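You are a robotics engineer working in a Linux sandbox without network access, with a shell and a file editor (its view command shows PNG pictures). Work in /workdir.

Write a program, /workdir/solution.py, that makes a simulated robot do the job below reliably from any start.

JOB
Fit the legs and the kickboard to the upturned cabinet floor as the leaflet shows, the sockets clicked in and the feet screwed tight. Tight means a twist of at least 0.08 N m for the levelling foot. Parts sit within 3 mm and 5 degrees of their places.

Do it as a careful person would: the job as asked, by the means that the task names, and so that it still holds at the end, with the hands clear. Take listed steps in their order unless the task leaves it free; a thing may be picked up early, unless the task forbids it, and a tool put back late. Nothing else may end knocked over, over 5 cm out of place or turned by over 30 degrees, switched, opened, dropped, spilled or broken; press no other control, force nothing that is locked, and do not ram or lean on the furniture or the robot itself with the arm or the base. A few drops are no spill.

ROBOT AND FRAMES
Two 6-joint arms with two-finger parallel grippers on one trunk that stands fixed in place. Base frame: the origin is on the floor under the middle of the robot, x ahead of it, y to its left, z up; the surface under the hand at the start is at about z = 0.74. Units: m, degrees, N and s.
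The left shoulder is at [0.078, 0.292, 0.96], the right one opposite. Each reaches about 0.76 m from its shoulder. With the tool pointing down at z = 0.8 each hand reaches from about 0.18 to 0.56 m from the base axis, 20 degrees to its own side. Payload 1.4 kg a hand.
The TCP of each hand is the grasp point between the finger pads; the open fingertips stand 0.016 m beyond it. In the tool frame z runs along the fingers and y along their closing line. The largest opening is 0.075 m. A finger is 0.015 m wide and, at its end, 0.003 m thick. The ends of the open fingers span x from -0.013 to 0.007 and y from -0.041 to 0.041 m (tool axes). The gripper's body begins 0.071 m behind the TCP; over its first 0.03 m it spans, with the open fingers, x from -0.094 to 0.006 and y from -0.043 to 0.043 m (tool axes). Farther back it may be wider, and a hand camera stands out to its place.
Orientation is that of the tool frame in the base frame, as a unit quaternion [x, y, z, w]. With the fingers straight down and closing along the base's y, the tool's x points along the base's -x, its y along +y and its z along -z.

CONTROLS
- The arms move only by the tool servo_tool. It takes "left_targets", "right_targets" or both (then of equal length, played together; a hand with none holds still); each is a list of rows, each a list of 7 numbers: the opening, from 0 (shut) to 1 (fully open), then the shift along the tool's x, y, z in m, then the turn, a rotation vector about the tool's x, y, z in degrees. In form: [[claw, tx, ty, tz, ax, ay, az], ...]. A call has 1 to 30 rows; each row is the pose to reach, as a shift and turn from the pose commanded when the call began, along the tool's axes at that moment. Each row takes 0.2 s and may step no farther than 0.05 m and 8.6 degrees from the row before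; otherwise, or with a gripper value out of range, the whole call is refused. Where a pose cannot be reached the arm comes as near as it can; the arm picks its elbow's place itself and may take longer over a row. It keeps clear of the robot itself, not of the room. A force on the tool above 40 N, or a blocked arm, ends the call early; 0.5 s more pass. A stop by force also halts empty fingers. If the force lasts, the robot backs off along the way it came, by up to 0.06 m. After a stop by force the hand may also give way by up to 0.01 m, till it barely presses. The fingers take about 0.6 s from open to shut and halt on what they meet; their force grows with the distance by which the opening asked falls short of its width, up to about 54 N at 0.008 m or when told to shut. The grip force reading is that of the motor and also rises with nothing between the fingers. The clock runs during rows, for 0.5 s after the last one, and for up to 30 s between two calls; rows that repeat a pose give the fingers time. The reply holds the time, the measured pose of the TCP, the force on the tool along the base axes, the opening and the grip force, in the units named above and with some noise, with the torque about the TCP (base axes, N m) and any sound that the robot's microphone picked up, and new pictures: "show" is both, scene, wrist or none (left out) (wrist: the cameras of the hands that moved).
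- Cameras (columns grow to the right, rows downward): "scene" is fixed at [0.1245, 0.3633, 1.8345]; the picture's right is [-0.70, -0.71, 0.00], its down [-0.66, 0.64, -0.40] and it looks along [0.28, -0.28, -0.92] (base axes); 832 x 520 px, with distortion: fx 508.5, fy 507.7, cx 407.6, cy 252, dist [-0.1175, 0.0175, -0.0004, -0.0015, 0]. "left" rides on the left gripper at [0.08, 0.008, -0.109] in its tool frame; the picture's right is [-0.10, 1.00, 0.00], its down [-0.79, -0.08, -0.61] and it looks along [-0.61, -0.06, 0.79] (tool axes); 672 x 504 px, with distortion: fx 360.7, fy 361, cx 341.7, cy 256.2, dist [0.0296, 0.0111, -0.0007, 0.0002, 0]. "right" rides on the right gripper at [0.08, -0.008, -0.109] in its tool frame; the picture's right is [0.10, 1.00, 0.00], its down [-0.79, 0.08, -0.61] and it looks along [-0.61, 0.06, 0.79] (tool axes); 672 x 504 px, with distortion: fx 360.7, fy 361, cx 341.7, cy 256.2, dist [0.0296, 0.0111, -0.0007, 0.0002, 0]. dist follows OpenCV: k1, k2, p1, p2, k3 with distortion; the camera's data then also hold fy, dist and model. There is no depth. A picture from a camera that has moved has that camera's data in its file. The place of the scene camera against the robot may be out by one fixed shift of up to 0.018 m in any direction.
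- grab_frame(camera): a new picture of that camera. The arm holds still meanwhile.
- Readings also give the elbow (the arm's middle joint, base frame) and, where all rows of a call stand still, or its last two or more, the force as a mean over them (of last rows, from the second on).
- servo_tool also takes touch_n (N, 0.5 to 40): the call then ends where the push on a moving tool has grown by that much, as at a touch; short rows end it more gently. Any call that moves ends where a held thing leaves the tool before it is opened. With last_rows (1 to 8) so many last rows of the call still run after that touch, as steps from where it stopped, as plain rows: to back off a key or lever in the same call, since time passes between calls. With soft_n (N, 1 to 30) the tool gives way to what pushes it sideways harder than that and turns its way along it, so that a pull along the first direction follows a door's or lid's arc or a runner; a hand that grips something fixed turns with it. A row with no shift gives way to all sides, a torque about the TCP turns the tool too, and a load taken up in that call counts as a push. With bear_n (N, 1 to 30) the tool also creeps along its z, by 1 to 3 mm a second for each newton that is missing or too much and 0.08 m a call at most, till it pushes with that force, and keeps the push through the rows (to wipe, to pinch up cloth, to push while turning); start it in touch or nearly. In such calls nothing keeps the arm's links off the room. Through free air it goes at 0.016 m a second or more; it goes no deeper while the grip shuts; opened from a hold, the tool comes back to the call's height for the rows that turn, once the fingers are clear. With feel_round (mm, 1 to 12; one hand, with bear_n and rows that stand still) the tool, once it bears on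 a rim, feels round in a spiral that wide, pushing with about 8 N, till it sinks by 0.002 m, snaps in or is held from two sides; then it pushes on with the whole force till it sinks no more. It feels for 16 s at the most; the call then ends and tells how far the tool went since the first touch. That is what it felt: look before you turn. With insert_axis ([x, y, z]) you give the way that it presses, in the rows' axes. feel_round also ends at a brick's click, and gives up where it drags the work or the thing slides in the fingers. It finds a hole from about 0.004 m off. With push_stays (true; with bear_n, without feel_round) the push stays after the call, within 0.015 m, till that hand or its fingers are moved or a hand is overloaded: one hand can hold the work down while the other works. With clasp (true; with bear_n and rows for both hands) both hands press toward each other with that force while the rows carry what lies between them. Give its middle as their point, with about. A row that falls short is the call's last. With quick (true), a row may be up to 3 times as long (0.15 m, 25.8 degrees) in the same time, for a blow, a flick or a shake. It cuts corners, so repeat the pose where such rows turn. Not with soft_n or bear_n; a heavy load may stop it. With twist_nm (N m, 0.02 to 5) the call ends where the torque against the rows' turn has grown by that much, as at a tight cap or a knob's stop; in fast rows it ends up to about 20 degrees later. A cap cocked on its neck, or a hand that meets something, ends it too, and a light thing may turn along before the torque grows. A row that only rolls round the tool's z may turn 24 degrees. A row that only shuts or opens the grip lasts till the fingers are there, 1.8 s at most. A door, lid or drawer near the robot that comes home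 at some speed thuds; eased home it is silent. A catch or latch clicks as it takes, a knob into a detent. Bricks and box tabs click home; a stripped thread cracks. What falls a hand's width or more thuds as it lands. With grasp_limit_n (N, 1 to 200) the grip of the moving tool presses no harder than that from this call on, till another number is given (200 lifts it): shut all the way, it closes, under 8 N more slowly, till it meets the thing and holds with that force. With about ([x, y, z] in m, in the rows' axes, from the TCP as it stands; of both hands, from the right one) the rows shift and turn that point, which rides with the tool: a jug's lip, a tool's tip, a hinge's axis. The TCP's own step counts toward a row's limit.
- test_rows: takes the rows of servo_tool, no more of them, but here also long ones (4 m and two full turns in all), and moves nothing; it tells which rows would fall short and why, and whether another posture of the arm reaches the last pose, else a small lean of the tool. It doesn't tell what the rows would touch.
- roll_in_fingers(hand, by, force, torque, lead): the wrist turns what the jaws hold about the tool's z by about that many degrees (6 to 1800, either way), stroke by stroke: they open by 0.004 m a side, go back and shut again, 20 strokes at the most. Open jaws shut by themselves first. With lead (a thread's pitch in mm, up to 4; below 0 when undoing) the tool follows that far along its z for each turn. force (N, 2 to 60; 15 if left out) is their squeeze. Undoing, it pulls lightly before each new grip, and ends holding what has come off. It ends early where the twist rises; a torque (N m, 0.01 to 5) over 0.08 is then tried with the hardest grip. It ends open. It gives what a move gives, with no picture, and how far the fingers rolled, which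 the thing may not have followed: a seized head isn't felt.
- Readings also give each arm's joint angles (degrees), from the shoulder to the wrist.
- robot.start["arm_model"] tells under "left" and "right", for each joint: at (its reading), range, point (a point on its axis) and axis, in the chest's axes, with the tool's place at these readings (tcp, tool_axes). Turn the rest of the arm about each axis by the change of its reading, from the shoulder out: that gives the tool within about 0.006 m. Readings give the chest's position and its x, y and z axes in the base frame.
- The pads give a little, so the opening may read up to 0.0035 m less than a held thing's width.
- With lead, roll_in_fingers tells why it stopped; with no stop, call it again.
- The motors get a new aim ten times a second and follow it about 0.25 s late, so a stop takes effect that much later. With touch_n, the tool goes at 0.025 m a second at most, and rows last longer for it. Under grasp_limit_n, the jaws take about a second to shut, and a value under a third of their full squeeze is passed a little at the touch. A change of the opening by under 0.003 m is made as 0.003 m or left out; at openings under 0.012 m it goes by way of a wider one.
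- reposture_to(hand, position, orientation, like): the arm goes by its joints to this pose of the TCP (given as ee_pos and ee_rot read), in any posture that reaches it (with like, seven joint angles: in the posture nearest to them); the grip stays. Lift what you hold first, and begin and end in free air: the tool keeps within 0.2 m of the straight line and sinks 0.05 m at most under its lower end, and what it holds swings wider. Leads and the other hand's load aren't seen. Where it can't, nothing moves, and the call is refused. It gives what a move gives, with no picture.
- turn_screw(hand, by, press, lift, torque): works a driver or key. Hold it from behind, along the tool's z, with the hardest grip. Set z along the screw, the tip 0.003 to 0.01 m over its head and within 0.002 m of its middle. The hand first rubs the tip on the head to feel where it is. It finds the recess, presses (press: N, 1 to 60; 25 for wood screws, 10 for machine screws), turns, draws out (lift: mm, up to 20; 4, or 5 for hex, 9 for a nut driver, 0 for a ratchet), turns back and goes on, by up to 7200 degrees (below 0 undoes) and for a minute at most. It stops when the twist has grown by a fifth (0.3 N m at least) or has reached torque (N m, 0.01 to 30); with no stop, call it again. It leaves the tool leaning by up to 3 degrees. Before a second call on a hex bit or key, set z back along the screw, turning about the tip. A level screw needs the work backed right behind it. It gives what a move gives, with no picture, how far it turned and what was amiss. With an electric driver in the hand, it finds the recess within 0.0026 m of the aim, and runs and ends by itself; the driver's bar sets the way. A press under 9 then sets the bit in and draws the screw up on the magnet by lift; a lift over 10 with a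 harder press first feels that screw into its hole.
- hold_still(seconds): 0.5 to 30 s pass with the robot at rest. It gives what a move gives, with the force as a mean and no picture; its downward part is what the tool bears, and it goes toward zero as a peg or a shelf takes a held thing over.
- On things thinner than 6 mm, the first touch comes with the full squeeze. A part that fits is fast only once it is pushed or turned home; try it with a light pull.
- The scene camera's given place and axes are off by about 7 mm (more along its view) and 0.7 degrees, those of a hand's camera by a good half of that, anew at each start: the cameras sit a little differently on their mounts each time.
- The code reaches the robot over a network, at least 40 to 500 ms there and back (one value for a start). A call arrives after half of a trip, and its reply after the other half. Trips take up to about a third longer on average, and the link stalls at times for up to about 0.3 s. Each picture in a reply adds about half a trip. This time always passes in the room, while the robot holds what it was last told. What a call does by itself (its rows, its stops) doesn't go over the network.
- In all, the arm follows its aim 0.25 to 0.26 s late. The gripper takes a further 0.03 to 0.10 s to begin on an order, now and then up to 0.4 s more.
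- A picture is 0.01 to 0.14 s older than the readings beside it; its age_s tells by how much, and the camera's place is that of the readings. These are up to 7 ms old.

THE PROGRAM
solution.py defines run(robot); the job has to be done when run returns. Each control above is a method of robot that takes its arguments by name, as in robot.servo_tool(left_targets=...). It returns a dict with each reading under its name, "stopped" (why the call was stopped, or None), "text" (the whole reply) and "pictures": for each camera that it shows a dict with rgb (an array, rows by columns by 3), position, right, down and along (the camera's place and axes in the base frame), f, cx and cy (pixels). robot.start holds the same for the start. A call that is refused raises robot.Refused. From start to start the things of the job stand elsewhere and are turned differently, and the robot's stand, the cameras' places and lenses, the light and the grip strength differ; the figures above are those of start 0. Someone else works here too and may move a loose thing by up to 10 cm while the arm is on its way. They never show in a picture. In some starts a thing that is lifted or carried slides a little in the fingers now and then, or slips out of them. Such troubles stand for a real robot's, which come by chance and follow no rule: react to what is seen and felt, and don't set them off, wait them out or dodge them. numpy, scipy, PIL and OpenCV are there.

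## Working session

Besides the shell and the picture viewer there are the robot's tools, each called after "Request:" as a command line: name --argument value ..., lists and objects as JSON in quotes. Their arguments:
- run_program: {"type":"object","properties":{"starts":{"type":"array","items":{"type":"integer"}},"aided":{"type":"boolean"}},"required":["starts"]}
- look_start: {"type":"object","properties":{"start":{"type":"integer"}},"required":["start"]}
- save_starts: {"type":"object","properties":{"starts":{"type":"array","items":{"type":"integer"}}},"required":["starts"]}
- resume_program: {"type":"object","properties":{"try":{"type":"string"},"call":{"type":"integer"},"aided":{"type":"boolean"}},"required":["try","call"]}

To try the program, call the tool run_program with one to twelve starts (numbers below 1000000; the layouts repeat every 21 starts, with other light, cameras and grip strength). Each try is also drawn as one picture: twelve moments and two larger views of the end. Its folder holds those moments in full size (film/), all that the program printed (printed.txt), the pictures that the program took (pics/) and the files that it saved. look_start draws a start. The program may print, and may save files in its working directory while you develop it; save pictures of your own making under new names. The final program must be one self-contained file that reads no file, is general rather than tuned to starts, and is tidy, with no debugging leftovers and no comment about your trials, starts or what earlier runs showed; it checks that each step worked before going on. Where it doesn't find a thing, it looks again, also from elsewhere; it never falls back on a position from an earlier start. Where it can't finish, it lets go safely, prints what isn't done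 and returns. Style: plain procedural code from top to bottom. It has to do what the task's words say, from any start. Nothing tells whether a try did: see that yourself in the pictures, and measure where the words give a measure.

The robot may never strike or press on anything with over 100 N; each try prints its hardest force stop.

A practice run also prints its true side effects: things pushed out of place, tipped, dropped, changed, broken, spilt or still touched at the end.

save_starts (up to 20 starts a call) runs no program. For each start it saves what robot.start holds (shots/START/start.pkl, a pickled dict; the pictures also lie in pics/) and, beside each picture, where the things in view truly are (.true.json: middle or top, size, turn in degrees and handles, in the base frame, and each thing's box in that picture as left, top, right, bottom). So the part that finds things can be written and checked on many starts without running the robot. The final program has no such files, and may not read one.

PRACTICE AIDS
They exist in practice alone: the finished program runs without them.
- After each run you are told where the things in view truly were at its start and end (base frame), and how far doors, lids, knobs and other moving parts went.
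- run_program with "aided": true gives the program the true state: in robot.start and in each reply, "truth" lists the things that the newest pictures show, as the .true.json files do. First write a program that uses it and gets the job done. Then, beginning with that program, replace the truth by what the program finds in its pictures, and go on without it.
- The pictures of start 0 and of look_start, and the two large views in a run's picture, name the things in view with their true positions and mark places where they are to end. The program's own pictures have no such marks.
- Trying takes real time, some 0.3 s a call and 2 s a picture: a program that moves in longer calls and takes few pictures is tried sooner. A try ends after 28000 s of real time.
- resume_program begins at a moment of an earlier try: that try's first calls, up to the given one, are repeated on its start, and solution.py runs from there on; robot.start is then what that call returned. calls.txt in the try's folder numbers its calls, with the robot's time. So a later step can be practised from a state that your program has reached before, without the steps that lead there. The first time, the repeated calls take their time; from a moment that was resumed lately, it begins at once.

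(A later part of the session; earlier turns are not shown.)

```bash
cd /workdir && cat src/p45_clearance.py src/p50_calibration.py
```

```text
# ---------------------------------------------------------------- keeping clear

# What each thing takes up, in mm: middle, half sizes, and whether it is round about z.
BULK = {
    "socket": [((0, 0, 8), (29, 29, 8), False), ((0, 0, 27), (23, 23, 11), True)],
    "leg": [((0, 0, 47.5), (16, 16, 47.5), True)],
    "foot": [((0, 0, 15), (10, 10, 15), True), ((0, 0, 39), (17, 17, 9), True),
             ((0, 0, 56), (27, 27, 8), True)],
    "clip": [((0, 0, 8), (21, 21, 8), True), ((0, 29, 8), (10, 10, 8), False)],
    "floor": [((0, 0, -8), (170, 120, 8), False)],
    "board": [((0, 0, 57.5), (170, 8, 57.5), False), ((-115, -12, 38), (15, 5, 16), False),
              ((115, -12, 38), (15, 5, 16), False)],
    "stand": [((0, 0, 15), (69, 30, 15), False)],
    "block": [((0, 0, 21), (78, 78, 21), False)],
    "leaflet": [((0, 0, z + 19), (215, 97 - 0.36 * z, 19), False) for z in range(0, 265, 38)],
    "trunk": [((40, 0, 800), (146, 456, 58), False), ((-20, 0, 1300), (75, 75, 500), True)],
    "shoulders": [((60, y, 900), (72, 72, 120), True) for y in (-300, 300)],
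}
TRUNK = {"kind": "trunk", "pose": np.eye(4)}


def finger_balls():
    balls = []
    for z, far, radius in ((14, -10, 2), (7, -13, 2), (0, -18, 2.5), (-8, -25, 3.5), (-17, -33, 5),
                           (-28, -42, 7), (-42, -55, 10), (-58, -85, 11)):
        for x in np.linspace(7 - radius, far + radius, int(-far / (6 + radius)) + 2):
            balls.append((x, radius, z, radius))
    return np.array(balls) * MM


FINGER_BALLS = finger_balls()
BODY_BALLS = MM * np.array(
    [(x, y, -82, 14) for x in (-80, -56, -32, -8) for y in (-32, -11, 11, 32)]
    + [(-44, 0, -120, 34), (-44, 0, -160, 38), (15, 0, -125, 8), (35, 0, -122, 8),
       (55, 0, -119, 8)]
    + [(x, y, z, radius) for x, z, radius in ((78, -118, 12), (88, -137, 18)) for y in (-6, 6)])


def skin(kind):
    """Points on a thing's surface."""
    points = []
    for middle, half, round_ in BULK[kind]:
        if round_:
            points.append(middle + prism(circle(half[0], 12), -half[2], half[2]))
            points.append(middle + layers((circle(half[0], 12), 0)))
        else:
            points.append(np.add(middle, box(*(np.linspace(-h, h, int(h / 12) + 2) for h in half))))
    return np.vstack(points) * MM


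SKINS = {kind: skin(kind) for kind in ("socket", "leg", "foot", "clip", "board")}


def distance_to(thing, points):
    back, shape = inverse(thing["pose"]) / MM, np.shape(points)[:-1]
    local = (back[:3, :3] @ np.reshape(points, (-1, 3)).T + back[:3, 3:]).astype(np.float32)
    nearest = np.inf
    for middle, half, round_ in BULK[thing["kind"]]:
        x, y, z = (np.abs(row - at) for row, at in zip(local, middle))
        out = [np.sqrt(x * x + y * y) - half[0]] if round_ else [x - half[0], y - half[1]]
        out.append(z - half[2])
        nearest = np.minimum(nearest, np.sqrt(sum(np.maximum(way, 0) ** 2 for way in out))
                             + np.minimum(np.maximum.reduce(out), 0))
    return nearest.reshape(shape) * MM


def hand_balls(opening):
    finger = FINGER_BALLS + (0, opening / 2, 0, 0)
    return np.vstack([finger, finger * (1, -1, 1, 1), BODY_BALLS])


def arm_balls(hand, q):
    """Middles and radii of balls that cover the arm's links."""
    places = chain(hand, q)[1]
    spots = [(1, 0.5, 0.045), (1, 1.0, 0.06), (2, 0.25, 0.05), (2, 0.5, 0.04), (2, 0.75, 0.04),
             (2, 1.0, 0.045), (3, 0.6, 0.05)]
    middles = [places[..., j, :] * (1 - part) + places[..., j + 1, :] * part for j, part, _ in spots]
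    return np.stack(middles, -2), np.array([radius for _, _, radius in spots])


def gaps(middles, radii, things, table=True):
    """The least distance of each row of balls from the things; far ones aren't measured.

    A thing marked as tippy has a margin round it, and beyond that its distance counts by half.
    """
    gap = (middles[..., 2] - radii).min(-1) - TABLE if table else np.ones(middles.shape[:-2])
    centres = (middles[:, 0] + middles[:, -1]) / 2
    size = np.sqrt(((middles - centres[:, None]) ** 2 @ np.ones(3)).max(-1)) + radii.max()
    for thing in things:
        margin, care = (0.005, 2) if thing.get("tippy") else (0, 1)
        near = distance_to(thing, centres) - size - margin < np.clip(gap * care, 0, 0.06)
        if near.any():
            apart = (distance_to(thing, middles[near]) - radii).min(-1) - margin
            gap[near] = np.min([gap[near], apart, apart / care], 0)
    return gap


def obstacles(*but):
    held = [arm["held"]["thing"] for arm in ARMS.values() if arm["held"]]
    return [t for t in WORLD["things"] if not any(t is other for other in list(but) + held)]


def drawn(*but):
    """The things that show in pictures, and aren't held."""
    return obstacles(*but) + [TRUNK]


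def other_hand(hand):
    return HANDS[hand == "left"]


def clearance(hand, postures, opening, things, load=np.zeros((0, 4))):
    """For each posture, how clear the arm is of the things, and of the robot by its readings."""
    balls, things = np.vstack([hand_balls(opening), load]), things + [TRUNK]
    gap = np.minimum(gaps(apply(tool_at(hand, postures), balls[:, :3]), balls[:, 3], things),
                     gaps(*arm_balls(hand, postures), things))
    postures = as_read(hand, postures)
    own, sizes = arm_balls(hand, postures)
    middles = apply(tool_at(hand, postures), balls[:, :3])
    body = [{"kind": kind, "pose": STANCE[hand]} for kind in ("trunk", "shoulders")]
    upper = np.sqrt((middles - own[:, :1]) ** 2 @ np.ones(3)) - balls[:, 3] - 0.055
    return gap, np.min([gaps(middles, balls[:, 3], body, False) - 0.004, upper.min(-1),
                        gaps(own, sizes, body[:1], False)], 0)


def load_balls(hand):
    """Points that cover what the hand holds, as balls."""
    held = ARMS[hand]["held"]
    points = apply(held["grip"], SKINS[held["thing"]["kind"]]) if held else np.zeros((0, 3))
    return np.c_[points, np.zeros(len(points))]


def rough_balls(hand, q):
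    """A few balls that cover the whole arm."""
    balls = MM * np.array([(-10, 0, -10, 50), (-44, 0, -75, 75), (-44, 0, -150, 45),
                           (30, 0, -120, 20), (80, 0, -114, 25)])
    return np.vstack([np.column_stack(arm_balls(hand, q)),
                      np.c_[apply(tool_at(hand, q), balls[:, :3]), balls[:, 3]]])


def room(hand, postures):
    """For each posture, how clear the arm and its load are of the things and the robot."""
    postures, opening = np.atleast_2d(postures), ARMS[hand]["opening"]
    held = ARMS[other_hand(hand)]["held"]
    loads = [dict(held["thing"], pose=part_now(other_hand(hand)))] if held else []
    gap = np.minimum(*clearance(hand, postures, opening, obstacles() + loads, load_balls(hand)))
    balls = np.vstack([hand_balls(opening), load_balls(hand)])
    own, sizes = arm_balls(hand, postures)
    middles = np.concatenate([apply(tool_at(hand, postures), balls[:, :3]), own], -2)
    for *middle, radius in rough_balls(other_hand(hand), posture(other_hand(hand))):
        apart = np.linalg.norm(middles - middle, axis=-1) - np.r_[balls[:, 3], sizes] - radius
        gap = np.minimum(gap, apart.min(-1) - 0.01)
    return gap


def way_room(hand, postures):
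    """What room a way has to spare; near its ends it needs no more than they have."""
    path = filled(postures)
    gap = room(hand, path)
    places = tool_at(hand, path)[:, :3, 3]
    wanted, needed = 0.03, 0.012
    for end in (0, -1):
        apart = np.linalg.norm(places - places[end], axis=1) + 0.1 * np.abs(path - path[end]).max(1)
        wanted = np.minimum(wanted, gap[end] - 0.003 + 0.25 * apart)
        needed = np.minimum(needed, gap[end] - 0.006 + 0.06 * apart)
    return (gap - wanted).min() if (gap > needed).all() else -np.inf


def lifted(hand, q, height):
    """The posture that has the hand and its load above that height, tipped as little as it can."""
    tool, _, axes = chain(hand, q)
    balls = np.vstack([hand_balls(ARMS[hand]["opening"]), load_balls(hand)])
    outward = np.cross(axes[1], UP)
    for tip, back in sorted(product(range(0, 50, 4), range(0, 30, 2)), key=lambda c: c[0] + 3 * c[1]):
        pose = moved(tool, np.r_[-0.01 * back * outward, -tip * DEG * axes[1]])
        rise = height - (apply(pose, balls[:, :3])[:, 2] - balls[:, 3]).min()
        if rise <= 0 and not tip and not back:
            return q
        higher = joints_for(hand, shifted(pose, max(rise, 0) * UP))
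        if leeway(higher) > min(leeway(q), 0):
            return higher
    return q


def way_out(hand, q, height):
    """The clearest way from a posture up to a height: at once, or drawn back first."""
    tool = tool_at(hand, q)
    inward = unit((SHOULDER[hand] - tool[:3, 3]) * (1, 1, 0))
    shifts = np.array([0 * UP, 0.03 * UP, -0.05 * tool[:3, 2], 0.03 * unit(UP + inward)])
    best, most = [q], -np.inf
    for back in joints_for(hand, shifted(tool, shifts)):
        if most < 0 and leeway(back) > min(leeway(q), 0) - 2 * DEG:
            way = [q, back, lifted(hand, back, height)]
            best, most = max((best, most), (way, way_room(hand, way)), key=lambda pair: pair[1])
    return best


def ways_to(hand, goal):
    """Ways worth trying: over all that may stand on the table, unless the goal is near."""
    start, ends = posture(hand), []
    if np.abs(step_between(*tool_at(hand, np.array([start, goal]))) / spread(120, 25)).max() < 1:
        yield [start, goal]
    for height in (0.87, 0.9, 0.93, 0.97, 1.02):
        first, last = way_out(hand, start, height), way_out(hand, goal, height)[::-1]
        ends.append((first, last))
        yield first + last
        yield first + [lifted(hand, (first[-1] + last[0]) / 2, height)] + last
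    for first, last in ends * 14:
        between = np.array([first[-1], last[0]]) + WORLD["random"].normal(0, 18 * DEG, (2, 6))
        yield first + list(np.clip(between, LOWEST, HIGHEST)) + last


def plan_way(hand, goal):
    """Postures that lead to the goal, raised as far as the things on the way need it."""
    best, most = None, -np.inf
    for tried, way in enumerate(ways_to(hand, goal)):
        spare = way_room(hand, way)
        if spare > most:
            best, most = way, spare
        if most > -0.0004 * tried:
            break
    return best


def unhindered(hand, reply):
    if reply["stopped"]:
        raise RuntimeError("the %s arm was stopped: %s" % (hand, reply["stopped"]))
    return reply


def travel(hand, goal, pace=0.9, **options):
    """Go to a posture by a clear way, the slower the less room it has."""
    way = plan_way(hand, goal)
    if way is None:
        raise RuntimeError("the %s arm has no clear way" % hand)
    path = filled(way)
    paces = np.clip(room(hand, path) / 0.065, 0.2, pace)
    return unhindered(hand, follow(hand, paced(hand, path, paces), **options))


def park(hand):
    goal = np.array([-35, -25, 75, 60, 90, 0]) * DEG
    if np.abs(posture(hand) - goal).max() > 6 * DEG:
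        travel(hand, goal)


# ---------------------------------------------------------------- the floor, and calibration by it

FLOOR_TOP = TABLE + 0.016
SEATS = np.array([(-115, -75, 0), (115, -75, 0), (-115, 52, 0), (115, 52, 0)]) * MM
HOLES = np.array([seat + (x * MM, y * MM, 0) for seat in SEATS for x, y in PEGS])


def camera_at(hand, q, way, errors):
    tool = inverse(STANCE[hand]) @ tool_at(hand, q + joint_error(hand, q, way, errors))
    return stance_of(hand, errors) @ tool @ frame(turn_of(errors[9:12]), errors[6:9]) @ ARMS[hand]["seat"]


def place_view(view):
    """Put a hand camera's view where the present calibration has it."""
    hand, errors = view["hand"], ARMS[view["hand"]]["errors"]
    view["pose"] = camera_at(hand, view["q"], view["way"], errors)
    view["tool"] = tool_at(hand, view["q"] + joint_error(hand, view["q"], view["way"], errors))
    view["own"] = hand_things(view["tool"], view["opening"]) + view["beside"]
    return view


def arm_things(hand):
    """Shapes that cover an arm in the other hand's pictures."""
    balls = rough_balls(hand, posture(hand))
    return hand_things(tool_now(hand), ARMS[hand]["opening"]) + [
        {"kind": "link", "pose": frame(place=ball[:3])} for ball in np.delete(balls, 7, 0)]


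def hand_view(hand, reply=None):
    """The view in a reply, or a new one."""
    pictures = reply["pictures"] if reply else {}
    if hand not in pictures:
        pictures = WORLD["robot"].grab_frame(camera=hand)["pictures"]
    arm = ARMS[hand]
    view = make_view(pictures[hand], None, WORLD["white"][hand])
    q = joints_for(hand, STANCE[hand] @ picture_pose(pictures[hand]) @ inverse(arm["seat"]))
    return place_view(dict(view, hand=hand, q=q, way=arm["way"], opening=arm["opening"],
                           beside=arm_things(other_hand(hand))))


def view_from(hand, q):
    """The view that a posture would give, without a new picture."""
    view = make_view(ARMS[hand]["picture"], None, WORLD["white"][hand])
    return place_view(dict(view, hand=hand, q=as_read(hand, q), way=0.0,
                           opening=ARMS[hand]["opening"], beside=arm_things(other_hand(hand))))


def floor_things(pose):
    return [{"kind": "floor", "pose": pose}] + [
        {"kind": "holes", "pose": pose @ frame(place=seat)} for seat in SEATS]


def dark_dots(view, height, radius):
    """Pixels of the dark dots that could be round holes of that radius at that height."""
    grey = cv2.GaussianBlur(view["rgb"].mean(2), (0, 0), 0.7)
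    size = 2 * int(radius * view["f"][0] / (view["pose"][2, 3] - height) * 1.6) + 7
    ground = cv2.morphologyEx(grey, cv2.MORPH_CLOSE,
                              cv2.getStructuringElement(cv2.MORPH_ELLIPSE, (size, size)))
    _, _, stats, middles = cv2.connectedComponentsWithStats((grey < 0.72 * ground).astype(np.uint8))
    rays = to_rays(view, middles)
    depth = (view["pose"][2, 3] - height) / np.maximum(-rays[:, 2], 0.05)
    area = np.pi * (radius * view["f"][0] / depth) ** 2 * np.maximum(-rays[:, 2], 0.05)
    filled = stats[:, 4] > 0.4 * stats[:, 2] * stats[:, 3]
    return middles[filled & (stats[:, 4] > 0.3 * area) & (stats[:, 4] < 2.5 * area)]


def floor_guesses(view):
    """Floor poses that would explain the holes in a view, the likeliest first."""
    pixels = dark_dots(view, FLOOR_TOP, 0.0047)
    if len(pixels) < 6:
        return []
    dots = on_level(view, pixels, FLOOR_TOP)
    first, second = np.nonzero(np.triu(np.abs(cdist(dots, dots) - 0.0566) < 0.008))
    middles = (dots[first] + dots[second]) / 2
    middles = middles[(np.abs(cdist(middles, dots) - 0.0283) < 0.005).sum(1) >= 3]
    found = {}
    for (a, b), (k, l) in product(combinations(middles, 2), permutations(SEATS, 2)):
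        if abs(np.linalg.norm(a - b) / np.linalg.norm(k - l) - 1) < 0.12:
            turn = rot_z(np.arctan2(*(b - a)[1::-1]) - np.arctan2(*(l - k)[1::-1]))
            pose = frame(turn, (a + b) / 2 - turn @ (k + l) / 2)
            apart = cdist(apply(pose, HOLES), dots)
            holes = np.nonzero(apart.min(1) < 0.014)[0]
            if len(holes) >= 6:
                found[tuple(zip(holes, apart.argmin(1)[holes]))] = pose
    guesses = []
    for pairs in sorted(found, key=len, reverse=True)[:6]:
        holes, seen = np.array(pairs).T
        pose = found[pairs]
        for width in (8, 4, 2, 1, 1):
            points = apply(pose, HOLES[holes])
            miss = pixels[seen] - project(view, points)
            weight = np.tile(1 / (1 + (miss ** 2).sum(1) / width ** 2), 2)
            rows = np.vstack([edge_rows(view, points, np.tile(normal, (len(points), 1)), pose[:3, 3])
                              for normal in np.eye(2)])
            pose = moved(pose, np.linalg.solve((rows.T * weight) @ rows
                                               + np.diag(spread(10, 2) ** -2),
                                               rows.T @ (weight * miss.T.ravel())))
        guesses.append(pose)
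    return guesses


def sight_floor(view):
    """The floor's fit in a view: from where it is known to be, else from its holes."""
    others = drawn(WORLD["floor"])
    if WORLD["floor"]:
        fit = fit_edges([view], floor_things(WORLD["floor"]["pose"]), others, spread(15, 2), (8, 4, 2, 2))
        if fit["share"] > 0.7 and fit["count"] > 80:
            return fit
    fits = [fit_edges([view], floor_things(guess), others, spread(15, 2), (8, 4, 2))
            for guess in floor_guesses(view)]
    fits = [fit for fit in fits if fit["share"] > 0.58 and fit["count"] > 60]
    return max(fits, key=lambda fit: fit["count"] * fit["share"], default=None)


def balance_white(view, pose):
    """Scale a camera's colours so that the floor comes out white."""
    spots = apply(pose, box(np.linspace(-0.16, 0.16, 17), np.linspace(-0.11, 0.11, 12), [0]))
    pixels = project(view, spots)
    pixels = pixels[inside_picture(view, pixels, 2)].astype(int)
    colours = view["rgb"][pixels[:, 1], pixels[:, 0]]
    level = colours.sum(1)
    white = np.median(colours[level >= np.percentile(level, 60)], 0)
    WORLD["white"][view["hand"]] *= white
    view["rgb"] /= white


def add_sighting(view, fit):
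    """Keep where the floor puts the camera, and how sure that is."""
    arm = fit["pose"][:3, 3] - view["pose"][:3, 3]
    carry = np.block([[np.eye(3), np.cross(arm, np.eye(3)).T], [np.zeros((3, 3)), np.eye(3)]])
    doubt = carry @ np.linalg.inv(fit["info"] / 4 + np.diag(spread(50, 10) ** -2)) @ carry.T
    rows = jacobian(view["hand"], view["q"], view["pose"][:3, 3])
    doubt += rows @ rows.T * (0.06 * DEG) ** 2 + np.diag(spread(0.2, 0.03) ** 2)
    WORLD["sightings"].append({
        "hand": view["hand"], "q": view["q"], "way": view["way"],
        "camera": inverse(fit["pose"]) @ view["pose"],
        "weight": np.linalg.cholesky(np.linalg.inv(doubt)).T})


def calibrate():
    """Fit both arms' errors and the floor's place to all sightings."""
    start = WORLD["floor"]["pose"]
    count = len(ERRORS)
    groups = [(hand, k * count, {key: np.array([s[key] for s in WORLD["sightings"]
                                                 if s["hand"] == hand])
                                 for key in ("q", "way", "camera", "weight")})
              for k, hand in enumerate(HANDS)]

    def floor_of(x):
        return frame(rot_z(yaw_of(start) + 0.1 * x[-1]),
                     (*(start[:2, 3] + 0.1 * x[-3:-1]), FLOOR_TOP))

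    def misses(x):
        parts = [x]
        for hand, at, seen in groups:
            if len(seen["q"]):
                cameras = camera_at(hand, seen["q"], seen["way"],
                                    ERRORS + ERROR_SPREAD * x[at:at + count])
                miss = (seen["weight"] @ step_between(cameras, floor_of(x) @ seen["camera"])[..., None])
                parts.append((miss / (1 + (miss ** 2).sum(1, keepdims=True) / 40) ** 0.35).ravel())
        return np.concatenate(parts)

    x = np.concatenate([(ARMS[hand]["errors"] - ERRORS) / ERROR_SPREAD for hand in HANDS]
                       + [np.zeros(3)])
    x = least_squares(misses, x, method="lm", max_nfev=12 * len(x), xtol=1e-4, ftol=1e-4).x
    for hand, at, _ in groups:
        ARMS[hand]["errors"] = ERRORS + ERROR_SPREAD * x[at:at + count]
        STANCE[hand] = stance_of(hand, ARMS[hand]["errors"])
    move_floor(floor_of(x))


def move_floor(pose):
    change = pose @ inverse(WORLD["floor"]["pose"])
    for thing in WORLD["things"]:
        if "seat" in thing:
            thing["pose"] = change @ thing["pose"]
    WORLD["floor"]["pose"] = pose


def know_floor(view, fit):
    """Begin with a level floor where a first view has it."""
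    eye, place = view["pose"][:3, 3], fit["pose"][:3, 3]
    place = eye + (place - eye) * (FLOOR_TOP - eye[2]) / (place[2] - eye[2])
    WORLD["floor"] = {"kind": "floor", "pose": frame(rot_z(yaw_of(fit["pose"])), place)}
    WORLD["things"].append(WORLD["floor"])


def lookouts(hand, point, distances, count):
    """Random postures from which the camera has the point, or one each, clear of the fingers."""
    random = WORLD["random"]
    turns = hand_turn(bearing_of(hand, point) + random.uniform(-80, 80, count) * DEG,
                      random.uniform(-35, 70, count) * DEG, random.uniform(-35, 35, count) * DEG)
    spots = np.c_[random.uniform(-0.3, 0.3, count), random.uniform(-0.42, -0.15, count),
                  np.ones(count)]
    spots = apply(ARMS[hand]["seat"], unit(spots) * random.uniform(*distances, (count, 1)))
    postures = joints_for(hand, frame(turns, point - (turns @ spots[..., None])[..., 0]))
    return postures[leeway(postures) > 3 * DEG]


def high_and_clear(hand, postures, height):
    """Those postures that keep the hand above all that may stand on the table."""
    tips = apply(tool_at(hand, postures), hand_balls(WIDEST)[:, :3])
    postures = postures[(tips[..., 2] - 0.8 * np.maximum(tips[..., 0] - 0.55, 0)).min(1) > height]
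    postures = postures[postures[:, 2] > 38 * DEG]
    return postures[room(hand, postures) > 0.04]


def calibration_tour(hand, count=12):
    """Look at the floor from postures that differ as much as they can."""
    middle = WORLD["floor"]["pose"][:3, 3] if WORLD["floor"] else np.array([0.38, 0.06, FLOOR_TOP])
    postures = high_and_clear(hand, lookouts(hand, middle, (0.28, 0.42), 4000), 0.935)
    postures = postures[tool_at(hand, postures)[:, 2, 2] < -np.cos(50 * DEG)]
    scale = np.array([3.0, 1.5, 1.0, 1.0, 1.5, 0.7])
    chosen = [np.argmin(np.abs((postures - np.median(postures, 0)) * scale).sum(1))]
    while len(chosen) < count:
        chosen.append(np.argmax(cdist(postures * scale, postures[chosen] * scale).min(1)))
    todo, seen = list(postures[chosen]), 0
    while todo:
        near = int(np.argmin([np.abs(q - posture(hand)).sum() for q in todo])) if seen else 0
        view = hand_view(hand, travel(hand, todo.pop(near), rest=2, show="wrist"))
        fit = sight_floor(view)
        if fit is None:
            continue
        if not WORLD["floor"]:
            know_floor(view, fit)
        if not seen:
            balance_white(view, fit["pose"])
        seen += 1
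        add_sighting(view, fit)
        calibrate()
        WORLD["views"].append(view)
    if seen < count // 2:
        raise RuntimeError("the %s camera doesn't find the cabinet floor" % hand)
    ARMS[hand]["calibrated"] = True
```

```bash
cd /workdir && cat src/p55_survey.py
```

```text
# ---------------------------------------------------------------- finding the things on the table

def level_grid(low, high, step):
    """Points on the table between two corners, in rows along y."""
    xs, ys = (np.arange(a, b, step) for a, b in zip(low, high))
    return np.stack(np.meshgrid(xs, ys, [TABLE], indexing="ij"), -1)[:, :, 0]


AREA = np.array([(0.15, -0.62), (0.95, 0.72)])
CELL = 0.005
PLACES = level_grid(*AREA, CELL)
LEVELS = (np.arange(28) + 0.7) * CELL
COUNTS = {"socket": 4, "leg": 4, "clip": 2, "foot": 4, "board": 1}
# The ways in which a thing may lie: tilt, and the range and step of its headings.
RESTS = {"socket": [(0, 90, 15), (180, 90, 15), (105, 360, 20)],
         "leg": [(0, 1, 1), (90, 360, 15)],
         "foot": [(0, 1, 1), (180, 1, 1), (50, 360, 20), (68, 360, 20), (85, 360, 20)],
         "clip": [(0, 360, 15)], "board": [(0, 180, 3)], "block": [(0, 90, 3)],
         "leaflet": [(0, 180, 2)]}


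def survey_postures(hand, count, earlier):
    """Postures whose pictures show the hand's side of the table from sides not yet seen."""
    cells = level_grid(*AREA, 0.04).reshape(-1, 3) + 0.03 * UP
    cells = cells[(SIDE[hand] * cells[:, 1] > -0.03) & (cells[:, 0] < 0.79 + 0.07 * SIDE[hand])]
    aims = cells[WORLD["random"].integers(len(cells), size=5000)]
    postures = high_and_clear(hand, lookouts(hand, aims, (0.28, 0.5), len(aims)), 0.935)
    cameras = np.array([*(tool_at(hand, postures) @ ARMS[hand]["seat"]),
                        *(view["pose"] for view in earlier)])
    local = apply(inverse(cameras), cells)
    x, y = np.moveaxis(local[..., :2] / np.maximum(local[..., 2:], 0.01), -1, 0)
    rays = cells - cameras[:, None, :3, 3]
    worth = ((np.abs(x) < 0.8) & (y > -0.6) & (y < np.where(np.abs(x) > 0.5, 0.05, -0.13))
             ) * np.minimum(0.4 / np.linalg.norm(rays, axis=-1), 1) ** 2
    rays, chosen = unit(rays), []
    for thing in things_of("board", "leaflet") + [TRUNK] * bool(earlier):
        for back in np.arange(0, 0.25, 0.015):
            worth *= distance_to(thing, cells - back * rays) > 0
    taken = list(range(len(postures), len(cameras)))
    while len(chosen) < count:
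        if not taken:
            chosen.append(np.argmax(worth[:len(postures)].sum(1)))
        k = taken.pop() if taken else chosen[-1]
        worth = worth * (1 - np.sqrt(worth[k] / (worth.max(0) + 1e-9))
                         * np.clip(0.9 - np.linalg.norm(rays - rays[k], axis=-1), 0.45, 1))
    return list(postures[chosen])


def survey_tour(hand, count, earlier):
    todo, views = survey_postures(hand, count, earlier), []
    while todo:
        near = int(np.argmin([np.abs(q - posture(hand)).sum() for q in todo]))
        views.append(hand_view(hand, travel(hand, todo.pop(near), claw=1.0, rest=2, show="wrist")))
    return views


def colour_maps(view, things):
    """Where a view shows each colour, and how far it sees there before a known thing; half size."""
    red, green, blue = cv2.split(cv2.GaussianBlur(view["rgb"], (0, 0), 1.0)[::2, ::2] + 0.02)
    rays = to_rays(view, 2 * np.indices(red.shape)[::-1].reshape(2, -1).T) @ view["pose"][:3, :3]
    material, depth, _ = (a.reshape(red.shape) for a in cast(view, things + view["own"], rays[:, :2]))
    level = (red + green + blue) / 3
    dark, cool, verdant = level < 0.36, red < 1.18 * blue, green > 1.06 * red
    masks = {GREEN: verdant & ~dark, WOOD: red > 1.16 * green,
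             WHITE: (red < 1.25 * blue) & ~verdant & (material != WHITE),
             BLACK: dark | cool & ~verdant & ((level < 0.55) | (material != WHITE))}
    maps = {colour: np.where(ndimage.maximum_filter(mask, 2), 1, np.where(dark, 0, -1))
            for colour, mask in masks.items()}
    return maps, np.where(ndimage.maximum_filter(material == HAND, 9),
                          ndimage.minimum_filter(depth, 9), ndimage.minimum_filter(depth, 3))


def volumes(views, things, colours):
    """Per colour and cell over the table, how well the views agree that the cell is of it."""
    points = (PLACES[:, :, None] + LEVELS[:, None] * UP).reshape(-1, 3).astype(np.float32)
    hits, misses = np.zeros((2, len(colours), len(points)), np.float32)
    for view in views:
        maps, depth = colour_maps(view, things)
        back = inverse(view["pose"]).astype(np.float32)
        x, y, z = back[:3, :3] @ points.T + back[:3, 3:]
        seen = np.nonzero((np.abs(x) < z) & (np.abs(y) < 0.75 * z))[0]
        pixels = to_pixels(view, np.c_[x[seen], y[seen]] / z[seen, None])
        inside = inside_picture(view, pixels, 2)
        seen, (column, row) = seen[inside], np.rint(pixels[inside] / 2).astype(int).T
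        weight = np.minimum(0.45 / z[seen], 1) ** 2 * (z[seen] < depth[row, column])
        for k, colour in enumerate(colours):
            value = maps[colour][row, column]
            hits[k, seen] += weight * (value > 0)
            misses[k, seen] += weight * (value < 0)
    agreement = np.exp(-misses / (0.6 + 0.12 * hits)) * (hits + 0.2) / (hits + 0.6)
    return agreement.reshape(len(colours), *PLACES.shape[:2], len(LEVELS))


def corners(kind):
    return np.vstack([piece["points"] for piece in SHAPES[kind]])


def resting(kind, turn):
    """The pose in which a thing, turned so, just touches the level plane z = 0."""
    return frame(turn, -(corners(kind) @ turn.T)[:, 2].min() * UP)


def template(kind, pose, levels):
    """Weights on cells: for those inside the thing, against those just outside of it."""
    points = apply(pose, corners(kind))
    half = int(np.abs(points[:, :2]).max() / CELL) + 4
    across = np.arange(-half, half + 1) * CELL
    cells = np.stack(np.meshgrid(across, across, levels[levels < points[:, 2].max() + 0.016],
                                 indexing="ij"), -1)
    local = apply(inverse(pose), cells.reshape(-1, 3))
    gap = np.min([(local @ piece["planes"][:, :3].T + piece["planes"][:, 3]).max(1)
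                  for piece in SHAPES[kind]], 0).reshape(cells.shape[:3])
    inside, shell = gap < 0.0005, (gap > 0.005) & (gap < 0.014)
    return (inside / inside.sum() - shell / shell.sum()).astype(np.float32)


def ground_at(points):
    """The height of what a part would stand on: table, cabinet floor, block or a hole in it."""
    ground = np.full(points.shape[:-1], TABLE)
    for thing in things_of("floor", "block"):
        local = np.abs(apply(inverse(thing["pose"]), points)[..., :2])
        if thing["kind"] == "floor":
            ground[(local < (0.17, 0.12)).all(-1)] = FLOOR_TOP
        else:
            ground[(local < 0.078).all(-1)] = TABLE + 0.041
            ground[np.linalg.norm(local - 0.04, axis=-1) < 0.008] = TABLE + 0.012
    return ground


def match(volume, kind, rest, levels=slice(None)):
    """For each place on the table, the best score of a way to lie, and the pose that has it."""
    tilt, period, step = rest
    poses = np.array([resting(kind, rot_z(yaw * DEG) @ rot_x(tilt * DEG))
                      for yaw in range(0, period, step)])
    ground = ground_at(PLACES) - TABLE
    raises = np.rint(ground / CELL).astype(int)
    scores = np.zeros((len(poses), *ground.shape))
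    for pose, score in zip(poses, scores):
        weights = np.moveaxis(template(kind, pose, LEVELS[levels]), 2, 0)
        for raised in np.unique(raises):
            slabs = np.moveaxis(volume[:, :, raised:][:, :, levels], 2, 0)
            score += (raises == raised) * sum(
                cv2.filter2D(slab, -1, weight, borderType=cv2.BORDER_REPLICATE)
                for slab, weight in zip(slabs, weights))
    return scores.max(0), shifted(poses[scores.argmax(0)], PLACES + ground[..., None] * UP)


def peak(scores):
    return np.unravel_index(scores.argmax(), scores.shape)


def fit_turned(views, thing, slack, reaches):
    """Fit a thing's edges; a leg's spigot and a foot's flats hardly show how they are turned."""
    others = drawn(thing)
    fit = fit_edges(views, [thing], others, slack, reaches)
    turns = {"leg": (-30, 30), "foot": (-10, 10)}.get(thing["kind"], ()) if fit["share"] > 0.5 else ()
    return max([fit] + [fit_edges(views, [dict(thing, pose=fit["pose"] @ frame(rot_z(turn * DEG)))],
                                  others, slack, (4, 3, reaches[-1])) for turn in turns],
               key=lambda fit: fit["share"])


def slack_of(thing):
    """How far a thing at rest may be from where it is thought to be."""
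    if thing["kind"] == "board":
        return spread(10, 4)
    if abs(thing["pose"][2, 2]) < np.cos(10 * DEG):
        return spread(10, 12)
    return np.array([0.01, 0.01, 0.001, 0.004, 0.004, 0.2])


def confirm(views, thing, slack=None):
    """Fit a thing in the views that show it best, and tell the share and count of agreeing edges."""
    others, slack = drawn(thing), slack_of(thing) if slack is None else slack
    counts = np.array([len(visible_edges(view, [thing], others, 4, 6.0)[0]) for view in views])
    views = [views[k] for k in np.argsort(-counts)[:5] if counts[k] > max(0.4 * counts.max(), 4)]
    placed = dict(thing, pose=fit_turned(views, thing, slack, (12, 8, 5, 3))["pose"])
    fits = [fit_edges([view], [placed], others, slack / 3, (4, 2), spacing=2.0) for view in views]
    dbg("confirm", thing["kind"], (middle_of(placed) / MM).round(), tilt_of(placed["pose"]) / DEG, np.mean([f["share"] for f in fits] or [0.0]))  #D
    return dict(placed, share=np.mean([fit["share"] for fit in fits] or [0.0]),
                count=sum(fit["count"] for fit in fits), edges=sum(fit["edges"] for fit in fits))


def find_fixture(views, volume, kind, levels):
    """Add the block or the board, from the best places of its colour."""
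    scores, poses = match(volume, kind, RESTS[kind][0], levels)
    for _ in range(8):
        pose = poses[peak(scores)]
        thing = max((confirm(views, {"kind": kind, "pose": pose @ frame(rot_z(turn))})
                     for turn in (0, np.pi)), key=lambda thing: thing["count"] * thing["share"])
        if thing["share"] > 0.58:
            WORLD["things"].append(thing)
            return
        scores[np.linalg.norm(PLACES - pose[:3, 3], axis=-1) < 0.02] = 0


def overlaps(thing, depth):
    points = np.vstack([apply(thing["pose"], SKINS[thing["kind"]]), middle_of(thing)])
    return any(distance_to(other, points).min() < -depth for other in obstacles(thing)
               if other["kind"] in COUNTS or other["kind"] == "stand")


def best_part(views, guesses, least):
    found = [confirm(views, thing) for thing in guesses if not overlaps(thing, 0.008)]
    return max((thing for thing in found if thing["share"] > least and not overlaps(thing, 0.005)),
               key=lambda thing: thing["share"], default=None)


def swung(thing, angle):
    """The thing turned about the vertical through its middle."""
    middle = middle_of(thing)
    return dict(thing, pose=frame(rot_z(angle), middle) @ shifted(thing["pose"], -middle))


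def find_parts(views, volume):
    """Add the loose parts, the clearest first; at each place all likely ways to lie compete."""
    maps = []
    for kind in ("socket", "leg", "clip", "foot"):
        for rest in RESTS[kind] * (len(things_of(kind)) < COUNTS[kind]):
            scores, poses = match(volume, kind, rest)
            maps.append((kind, rest[0], scores, poses, middle_of({"kind": kind, "pose": poses})))
    for thing in things_of(*COUNTS):
        for _, _, scores, _, middles in maps:
            scores[distance_to(thing, middles) < 0.004] = 0
    for _ in range(45):
        maps = [m for m in maps if len(things_of(m[0])) < COUNTS[m[0]] and m[2].max() > 0.28]
        if not maps:
            break
        most, middle = max(((m[2].max(), m[4][peak(m[2])]) for m in maps), key=lambda pair: pair[0])
        upright, fallen = [], []
        for kind, tilt, scores, poses, middles in maps:
            apart = np.linalg.norm((middles - middle)[..., :2], axis=-1)
            place = peak(scores * (apart < 0.02))
            if scores[place] > 0.65 * most:
                (fallen if tilt else upright).append({"kind": kind, "pose": poses[place]})
            scores[apart < 0.012] = 0
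        dbg("part", (middle / MM).round(), most)  #D
        turned = [swung(thing, turn * DEG) for thing in fallen for turn in range(45, 360, 45)
                  if tilt_of(thing["pose"]) < 3 and most > 0.45]
        thing = (best_part(views, upright, 0.78 - 0.25 * most) or best_part(views, fallen, 0.75)
                 or best_part(views, turned, 0.68))
        if thing:
            WORLD["things"].append(thing)
            for _, _, scores, _, middles in maps:
                scores[distance_to(thing, middles) < 0.012] = 0


def things_of(*kinds):
    return [t for t in WORLD["things"] if t["kind"] in kinds]


def middle_of(thing):
    points = corners(thing["kind"])
    return apply(thing["pose"], (0, 0, (points[:, 2].min() + points[:, 2].max()) / 2))


def check_things(views):
    """Forget the parts that aren't where they were; the one at hand has to show that it is."""
    for thing in things_of(*COUNTS):
        found = confirm(views, thing)
        unseen = found["edges"] < 60 and thing is not WORLD["plan"].get("thing")
        if found["share"] < (0.3 if "seat" in thing else 0.6) and not unseen:
            WORLD["things"] = obstacles(thing)
        elif "seat" not in thing and found["share"] >= 0.6:
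            thing["pose"] = found["pose"]


def check_seat(views):
    """Look whether the part at hand has ended on its seat, fitted or not."""
    thing, seat = WORLD["plan"].get("thing"), WORLD["plan"].get("seat")
    if seat is None or "seat" in thing or thing["kind"] == "board":
        return
    kind, floor = thing["kind"], WORLD["floor"]["pose"]
    home = floor @ home_of(kind, seat, yaw_of(inverse(floor) @ thing["pose"]))
    everything, WORLD["things"] = WORLD["things"], obstacles(thing)
    found = max((confirm(views, {"kind": kind, "pose": over(home, height)}, spread(4, 3))
                 for height in np.arange(0, FITS[kind][1] + 0.005, 0.009)), key=lambda t: t["share"])
    if found["share"] < 0.66:
        WORLD["things"] = everything
        return
    pose = seated_pose(kind, seat, inverse(floor) @ found["pose"])
    WORLD["things"].append(found if pose is None else dict(found, pose=pose, seat=seat))


def find_things(views):
    """Find what is missing."""
    if not (things_of("block") and things_of("board")):
        green, wood = volumes(views, drawn(), (GREEN, WOOD))
        if not things_of("block"):
            find_fixture(views, wood, "block", slice(5, 12, 2))
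        if not things_of("board"):
            find_fixture(views, green, "board", slice(1, None, 4))
    if things_of("board") and not things_of("stand"):
        WORLD["things"].append({"kind": "stand",
                                "pose": standing(things_of("board")[0]["pose"], TABLE)})
    if not things_of("leaflet"):
        white, = volumes(views, drawn(), (WHITE,))
        scores, poses = match(white, "leaflet", RESTS["leaflet"][0], slice(0, 3))
        dbg("leaflet", scores.max(), poses[peak(scores)][:2, 3], yaw_of(poses[peak(scores)]) / DEG)  #D
        if scores.max() > 0.2:
            WORLD["things"].append({"kind": "leaflet", "pose": poses[peak(scores)]})
    if missing_parts():
        find_parts(views, volumes(views, drawn(), (BLACK,))[0])


def missing_parts():
    return [kind for kind, count in COUNTS.items() if len(things_of(kind)) < count]


def refind_floor(views):
    """Follow the floor if it has been moved."""
    fits = [fit for fit in map(sight_floor, views[::2]) if fit]
    if fits:
        pose = standing(max(fits, key=lambda fit: fit["count"] * fit["share"])["pose"], FLOOR_TOP)
        if np.abs(step_between(WORLD["floor"]["pose"], pose) / spread(4, 1)).max() > 1:
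            move_floor(pose)


def survey():
    """Look over the table, and again from other places while something is missing."""
    views, WORLD["views"] = [place_view(view) for view in WORLD["views"]], []
    for tours, count in enumerate((10, 6, 6)):
        for hand in HANDS[::-1]:
            park(other_hand(hand))
            views += survey_tour(hand, count, views if tours else [])
        dbg_views(views)  #D
        if not tours and WORLD["ground"] is not None:
            refind_floor(views)
            check_seat(views)
            check_things(views)
        find_things(views)
        dbg_world()  #D
        if not missing_parts():
            break
    if WORLD["ground"] is None:
        points = np.vstack([apply(t["pose"], corners(t["kind"])) for t in WORLD["things"]])
        WORLD["ground"] = ConvexHull(points[:, :2]).equations
    WORLD["known"] = True
```

```bash
cd /workdir && cat src/p60_planning.py
```

```text
# ---------------------------------------------------------------- planning moves

PAD = np.array([-0.002, 0.0, 0.008])
SIGHT_LINE = np.linspace((0.08, 0.0, -0.13), PAD, 12)
# Per part: its width in the fingers, how low on it their tips may go, the least height of the
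# pads' middle, how much higher the very tips still hold it, and the grip force.
HOLDS = {"socket": (0.046, 0.0185, 0.027, 0.008, 200), "leg": (0.032, 0.05, 0.06, 0.023, 200),
         "clip": (0.042, 0.003, 0.008, 0.003, 22), "foot": (0.053, 0.042, 0.052, 0.009, 200),
         "board": (0.016, 0.093, 0.1, 0.0, 200)}
# Per part: its height over the floor when it is home, how far above that it enters, and how
# far off it may be there.
FITS = {"socket": (-0.010, 0.010, 0.0013), "leg": (0.0057, 0.0223, 0.002),
        "clip": (0.028, 0.073, 0.0013), "foot": (0.0703, 0.030, 0.002),
        "board": (0.0, 0.032, 0.002)}
# Per part: in how many turns it fits, the most that the hand may slant while fitting it, and the
# most strain.
LIMITS = {"socket": (4, 29, 0.2), "leg": (4, 41, 0.34), "clip": (1, 41, 0.34),
          "foot": (12, 41, 0.34), "board": (1, 91, 0.9)}
SIDE_REST = {"socket": 105 * DEG, "leg": 90 * DEG, "foot": 88 * DEG}


def open_width(kind):
    return float(np.clip(HOLDS[kind][0] + 0.02, 0.045, WIDEST))


def grip_choices(kind):
    """Rows of yaw, pitch, shift (mm), whether only the tips hold, and what the choice costs."""
    if kind == "board":
        return [(yaw, pitch, shift, 0, (shift / 240) ** 2) for yaw, pitch, shift in
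                product((0, 180), range(-90, 91, 3), range(-150, 151, 10))]
    yaws = [yaw for yaw in np.arange(0, 360, 7.5) if kind != "clip" or abs(yaw % 180 - 90) < 38]
    pitches = range(-40, 61, 4) if kind == "clip" else range(-135, 136, 5)
    rows = [(yaw, pitch, 0, 0, 0.0) for yaw, pitch in product(yaws, pitches)]
    for shift, cost, least in ((0, 0.06, 0), (8, 0.09, 0), (15, 0.14, 0), (-6, 0.2, 50), (-10, 0.3, 55)):
        rows += [(yaw, pitch, shift, 1, cost) for yaw, pitch in product(yaws, range(least, 76, 3))]
    return rows


def grips_of(kind):
    """Tool poses, in a part's frame, that hold it, and their costs."""
    width, low, middle, spare, _ = HOLDS[kind]
    yaw, pitch, shift, shallow, cost = np.array(grip_choices(kind), float).T
    turns = hand_turn(yaw * DEG, pitch * DEG)
    depth = -(turns @ (np.array([(-0.010, 0, 0.016), (0.007, 0, 0.016)]) - PAD).T)[:, 2].min(1)
    pads = np.c_[MM * shift * np.cos(yaw * DEG), MM * shift * np.sin(yaw * DEG),
                 np.maximum(low + depth, middle) + shallow * spare]
    grips = frame(turns, pads) @ frame(place=-PAD)
    balls = hand_balls(width + 0.004)
    gap = distance_to({"kind": kind, "pose": np.eye(4)}, apply(grips, balls[:, :3])) - balls[:, 3]
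    good = (gap.min(1) > 0) & (gap[:, -len(BODY_BALLS):].min(1) > 0.003)
    return grips[good], cost[good]


GRIPS = {kind: grips_of(kind) for kind in HOLDS}


def home_of(kind, seat, turn=0.0):
    """A part's fitted pose in the floor's frame."""
    place = np.array([0, 0.0985, 0]) if kind == "board" else SEATS[seat]
    return frame(rot_z(turn), place + FITS[kind][0] * UP)


def backed_off(tools, distance):
    """Tool poses drawn back, halfway between straight up and along the fingers."""
    return shifted(tools, distance * unit(UP - tools[..., :3, 2]))


def is_tippy(thing):
    return thing["kind"] in ("leg", "foot", "board", "leaflet") and "seat" not in thing


def strain(hand, tools, opening, things, rise=0.035, slack=0.0, most=np.inf):
    """What it costs the hand to work at each tool pose and over it; infinite where it can't.

    most limits the cost of the posture itself. With a slack of 1, the margins that a plan keeps
    may be used up.
    """
    shape, tools = tools.shape[:-2], tools.reshape(-1, 4, 4)
    things = [dict(thing, tippy=is_tippy(thing)) for thing in things]
    cost = np.full(len(tools), np.inf)
    keep = np.nonzero(leeway(joints_for(hand, tools)) > (1.5 - 3.5 * slack) * DEG)[0]
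    q, above = joints_for(hand, tools[keep]), joints_for(hand, shifted(tools[keep], rise * UP))
    pads, wrist = apply(tools[keep], PAD), chain(hand, q)[1][:, 3:5, :2]
    total = (np.linalg.norm(wrist - pads[:, None, :2], axis=-1).sum(1) + 0.02 * np.abs(q[:, 5])
             + 0.03 * np.maximum(1 - leeway(q) / (10 * DEG), 0)
             + 0.5 * np.maximum(48 * DEG - np.minimum(q, above)[:, 2], 0))
    gap = np.where((leeway(above) > -(1 + 3.5 * slack) * DEG) & (total < most), 1.0, -1.0)
    backed = joints_for(hand, backed_off(tools[keep], 0.025))
    for postures in (q, backed, above, backed - RUN_UP):
        clear = np.nonzero(gap > -0.003 * slack)[0]
        for part in np.array_split(clear, len(clear) // 4000 + 1) if len(clear) else []:
            outer, own = clearance(hand, postures[part], opening, things)
            gap[part] = np.min([gap[part], outer, own / 1.7], 0)
    for board in (thing for thing in things if thing["kind"] == "board"):
        total += 0.3 * (distance_to(board, apply(tools[keep], SIGHT_LINE)).min(-1) < 0.003)
    for failed in WORLD["failed"]:
        total += 0.08 * ((np.linalg.norm(pads - failed[:3, 3], axis=1) < 0.07)
                         & ((tools[keep, :3, :3] * failed[:3, :3]).sum((1, 2)) > 2.9))
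    total += 0.45 * np.maximum(1 - gap / 0.008, 0) ** 2
    cost[keep] = np.where(gap > -0.003 * slack, total, np.inf)
    return cost.reshape(shape)


def turns_of(kind):
    return np.arange(LIMITS[kind][0]) * 2 * np.pi / LIMITS[kind][0]


def seat_costs(hand, thing, seat, grips, slack=0.0):
    """Per turn of the part and grip, the cost of fitting it at a seat."""
    kind = thing["kind"]
    things = [t for t in obstacles(thing) if t.get("seat") != seat or kind in ("leg", "board")]
    upright = grips[:, 2, 2] < -np.cos((LIMITS[kind][1] + 8 * slack) * DEG)
    costs = np.full((LIMITS[kind][0], len(grips)), np.inf)
    tools = (WORLD["floor"]["pose"] @ home_of(kind, seat, turns_of(kind)))[:, None] @ grips[upright]
    costs[:, upright] = strain(hand, tools, open_width(kind), things, FITS[kind][1] + 0.012, slack,
                               LIMITS[kind][2] + 0.25 * slack)
    return costs


def pick_costs(hand, thing, poses, grips, slack=0.0):
    """Per pose of a part and grip, the cost of taking it up or putting it down there."""
    tools = poses[..., None, :, :] @ grips
    slant = np.abs(tools[..., 2, 1])
    level = slant < np.sin(np.where(poses[..., None, 2, 2] < 0.9, 36, 8 + 12 * slack) * DEG)
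    costs = np.full(level.shape, np.inf)
    costs[level] = 0.4 * strain(hand, tools[level], open_width(thing["kind"]), obstacles(thing),
                                slack=slack)
    return costs + 0.4 * slant


def takings(thing):
    """The poses in which a part can be taken; the board's top may be drawn near in its stand."""
    pose = thing["pose"]
    if not any(distance_to(stand, pose[:3, 3]) < 0 for stand in things_of("stand")):
        return pose[None]
    side, pivot = np.sign(pose[0, 1]), frame(place=0.012 * UP)
    more = np.clip(6 * DEG - side * np.arcsin(pose[2, 1]), 0, 7 * DEG) * np.array([0, 0.5, 1])
    return pose @ pivot @ frame(rot_x(side * more)) @ inverse(pivot)


def picks_of(thing):
    """Per hand and grip, the cost of taking a part from where it is."""
    grips, costs = GRIPS[thing["kind"]]
    return {hand: pick_costs(hand, thing, takings(thing), grips, WORLD["slack"]).min(0) + costs
            for hand in HANDS}


def fits_of(thing, seat):
    """Per hand and grip, the cost of fitting a part at a seat."""
    grips, costs = GRIPS[thing["kind"]]
    firm = costs < 0.1
    fits = {hand: np.full(len(grips), np.inf) for hand in HANDS}
    for hand in HANDS:
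        fits[hand][firm] = (seat_costs(hand, thing, seat, grips[firm], WORLD["slack"] / 2).min(0)
                            + 7 * costs[firm])
    return fits


def is_fallen(thing):
    return tilt_of(thing["pose"]) > 20 * DEG


def board_rests(board):
    """Poses in which the board can stand free on the table, the roomiest first."""
    poses = frame(rot_z(np.arange(0, 360, 15) * DEG)[:, None], level_grid(*AREA, 0.04).reshape(-1, 3))
    poses = poses.reshape(-1, 4, 4)
    ends = apply(poses, [(-0.17, 0, 0), (0.17, 0, 0)])[..., :2]
    poses = poses[(ends @ WORLD["ground"][:, :2].T + WORLD["ground"][:, 2]).max((1, 2)) < 0.01]
    spine = apply(poses, box(np.linspace(-0.17, 0.17, 12), [0], (0.01, 0.06)))
    gap = np.min([distance_to(t, spine).min(1) - 0.02 * (t["kind"] in COUNTS)
                  for t in obstacles(board) + [TRUNK]], 0)
    order = np.argsort(-np.minimum(gap, 0.08) + WORLD["random"].uniform(0, 0.02, len(gap)))
    return poses[order[gap[order] > 0.025][:500]]


def rest_poses(thing):
    """Poses in which a part can be put down: the small ones on the cabinet floor's free middle."""
    kind, pose = thing["kind"], thing["pose"]
    if kind == "board":
        return board_rests(thing)
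    spots = apply(WORLD["floor"]["pose"], box((-0.035, 0.035), (-0.075, -0.025, 0.025, 0.075), [0]))
    for other in obstacles(thing, WORLD["floor"]):
        spots = spots[distance_to(other, spots + 0.02 * UP) > 0.045]
    tilts = [np.eye(3)]
    if is_fallen(thing) and kind in SIDE_REST:
        tilts.append(rot_x(SIDE_REST[kind]) @ rot_z(np.arctan2(pose[2, 0], pose[2, 1])))
    poses = np.array([resting(kind, rot_z(yaw * DEG) @ tilt)
                      for tilt in tilts for yaw in range(0, 360, 15)])
    poses = shifted(poses, -middle_of({"kind": kind, "pose": poses}) * (1, 1, 0))
    return shifted(poses, spots[:, None]).reshape(-1, 4, 4)


def some_of(costs, count):
    """Indices of some cheap choices, not all alike."""
    order = np.argsort(costs + WORLD["random"].uniform(0, 0.06, len(costs)))[:count]
    return order[np.isfinite(costs[order])]


def staged_plan(thing, picks, fits):
    """The first move of the cheapest way to a seat that puts the part down on the way."""
    poses, (grips, costs) = rest_poses(thing), GRIPS[thing["kind"]]
    level = (np.abs((thing["pose"] @ grips)[:, 2, 1]) < np.sin(4 * DEG)) & (costs == 0)
    chosen = {hand: np.unique(np.concatenate([some_of(picks[hand], 60), some_of(fits[hand], 90),
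                                              np.nonzero(level & is_fallen(thing))[0]]))
              for hand in HANDS}
    rests = {hand: pick_costs(hand, thing, poses, grips[chosen[hand]], WORLD["slack"] / 2)
             for hand in HANDS}
    to_go = np.full(len(poses), np.inf)
    for _ in range(3):
        onward = {hand: np.minimum(fits[hand][chosen[hand]], 0.3 + (rests[hand] + to_go[:, None])
                                   .min(0, initial=np.inf)) + costs[chosen[hand]] for hand in HANDS}
        to_go = np.min([(rests[hand] + onward[hand]).min(1, initial=np.inf) for hand in HANDS], 0)
    plan, least = None, np.inf
    for hand in HANDS:
        total = picks[hand][chosen[hand]] + rests[hand] + to_go[:, None]
        if total.min(initial=np.inf) < least:
            least, (pose, grip) = total.min(), peak(-total)
            plan = {"hand": hand, "thing": thing, "seat": None, "pose": poses[pose],
                    "grip": grips[chosen[hand][grip]]}
    return plan


def plan_move(things, seats):
    """The next move: share the parts out to the seats, and serve the farthest seat first."""
    picks = [picks_of(thing) for thing in things]
    fits = [fits_of(things[0], seat) for seat in seats]
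    direct = np.array([[[pick[hand] + fit[hand] for hand in HANDS] for fit in fits] for pick in picks])
    staged = np.array([[0.7 + min(min(pick[hand].min() for hand in HANDS), 5)] for pick in picks])
    table = np.minimum(direct.min((2, 3)), staged)
    ahead = apply(WORLD["floor"]["pose"], SEATS[seats])[:, 0]
    for i, j in sorted(zip(*linear_sum_assignment(table)), key=lambda pair: -ahead[pair[1]]):
        plan = staged_plan(things[i], picks[i], fits[j]) if staged[i, 0] <= table[i, j] < 5 else None
        if plan:
            return plan
        if np.isfinite(direct[i, j].min()):
            side, grip = peak(-direct[i, j])
            return {"hand": HANDS[side], "thing": things[i], "seat": seats[j],
                    "grip": GRIPS[things[i]["kind"]][0][grip]}
    return None


def loose_parts(*but):
    return [t for t in obstacles(*but) if t["kind"] in COUNTS and "seat" not in t]


def aside_plan(thing):
    """A move that puts a part out of the way."""
    return staged_plan(thing, picks_of(thing), fits_of(thing, 2))


def clearing_plan(things, seats):
    """A move that takes away what keeps the hands from these parts."""
    everything = WORLD["things"]
    middles = np.array([middle_of(thing) for thing in things])
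    for blocker in sorted(loose_parts(*things), key=lambda t: distance_to(t, middles).min())[:4]:
        WORLD["things"] = obstacles(blocker)
        freed = plan_move(things, seats)
        WORLD["things"] = everything
        plan = freed and aside_plan(blocker)
        if plan:
            return plan
    return None


def next_move(kind, seats):
    """The next move toward fitting parts of a kind; a part that lies on a seat goes first."""
    homes = WORLD["floor"]["pose"] @ np.array([home_of(kind, seat) for seat in seats])
    points = apply(np.vstack([homes, over(homes, FITS[kind][1])]), SKINS[kind])
    blockers = [t for t in loose_parts() if distance_to(t, points).min() < 0.004]
    things = blockers[:1] or [t for t in loose_parts() if t["kind"] == kind]
    if not things:
        raise RuntimeError("a %s isn't to be found" % kind)
    for WORLD["slack"] in (0.0, 0.5, 1.0):
        if things[0]["kind"] == kind:
            plan = plan_move(things, seats) or clearing_plan(things, seats)
        else:
            plan = aside_plan(things[0])
        if plan:
            return plan
    raise RuntimeError("no hand can take a %s to its place" % kind)
```

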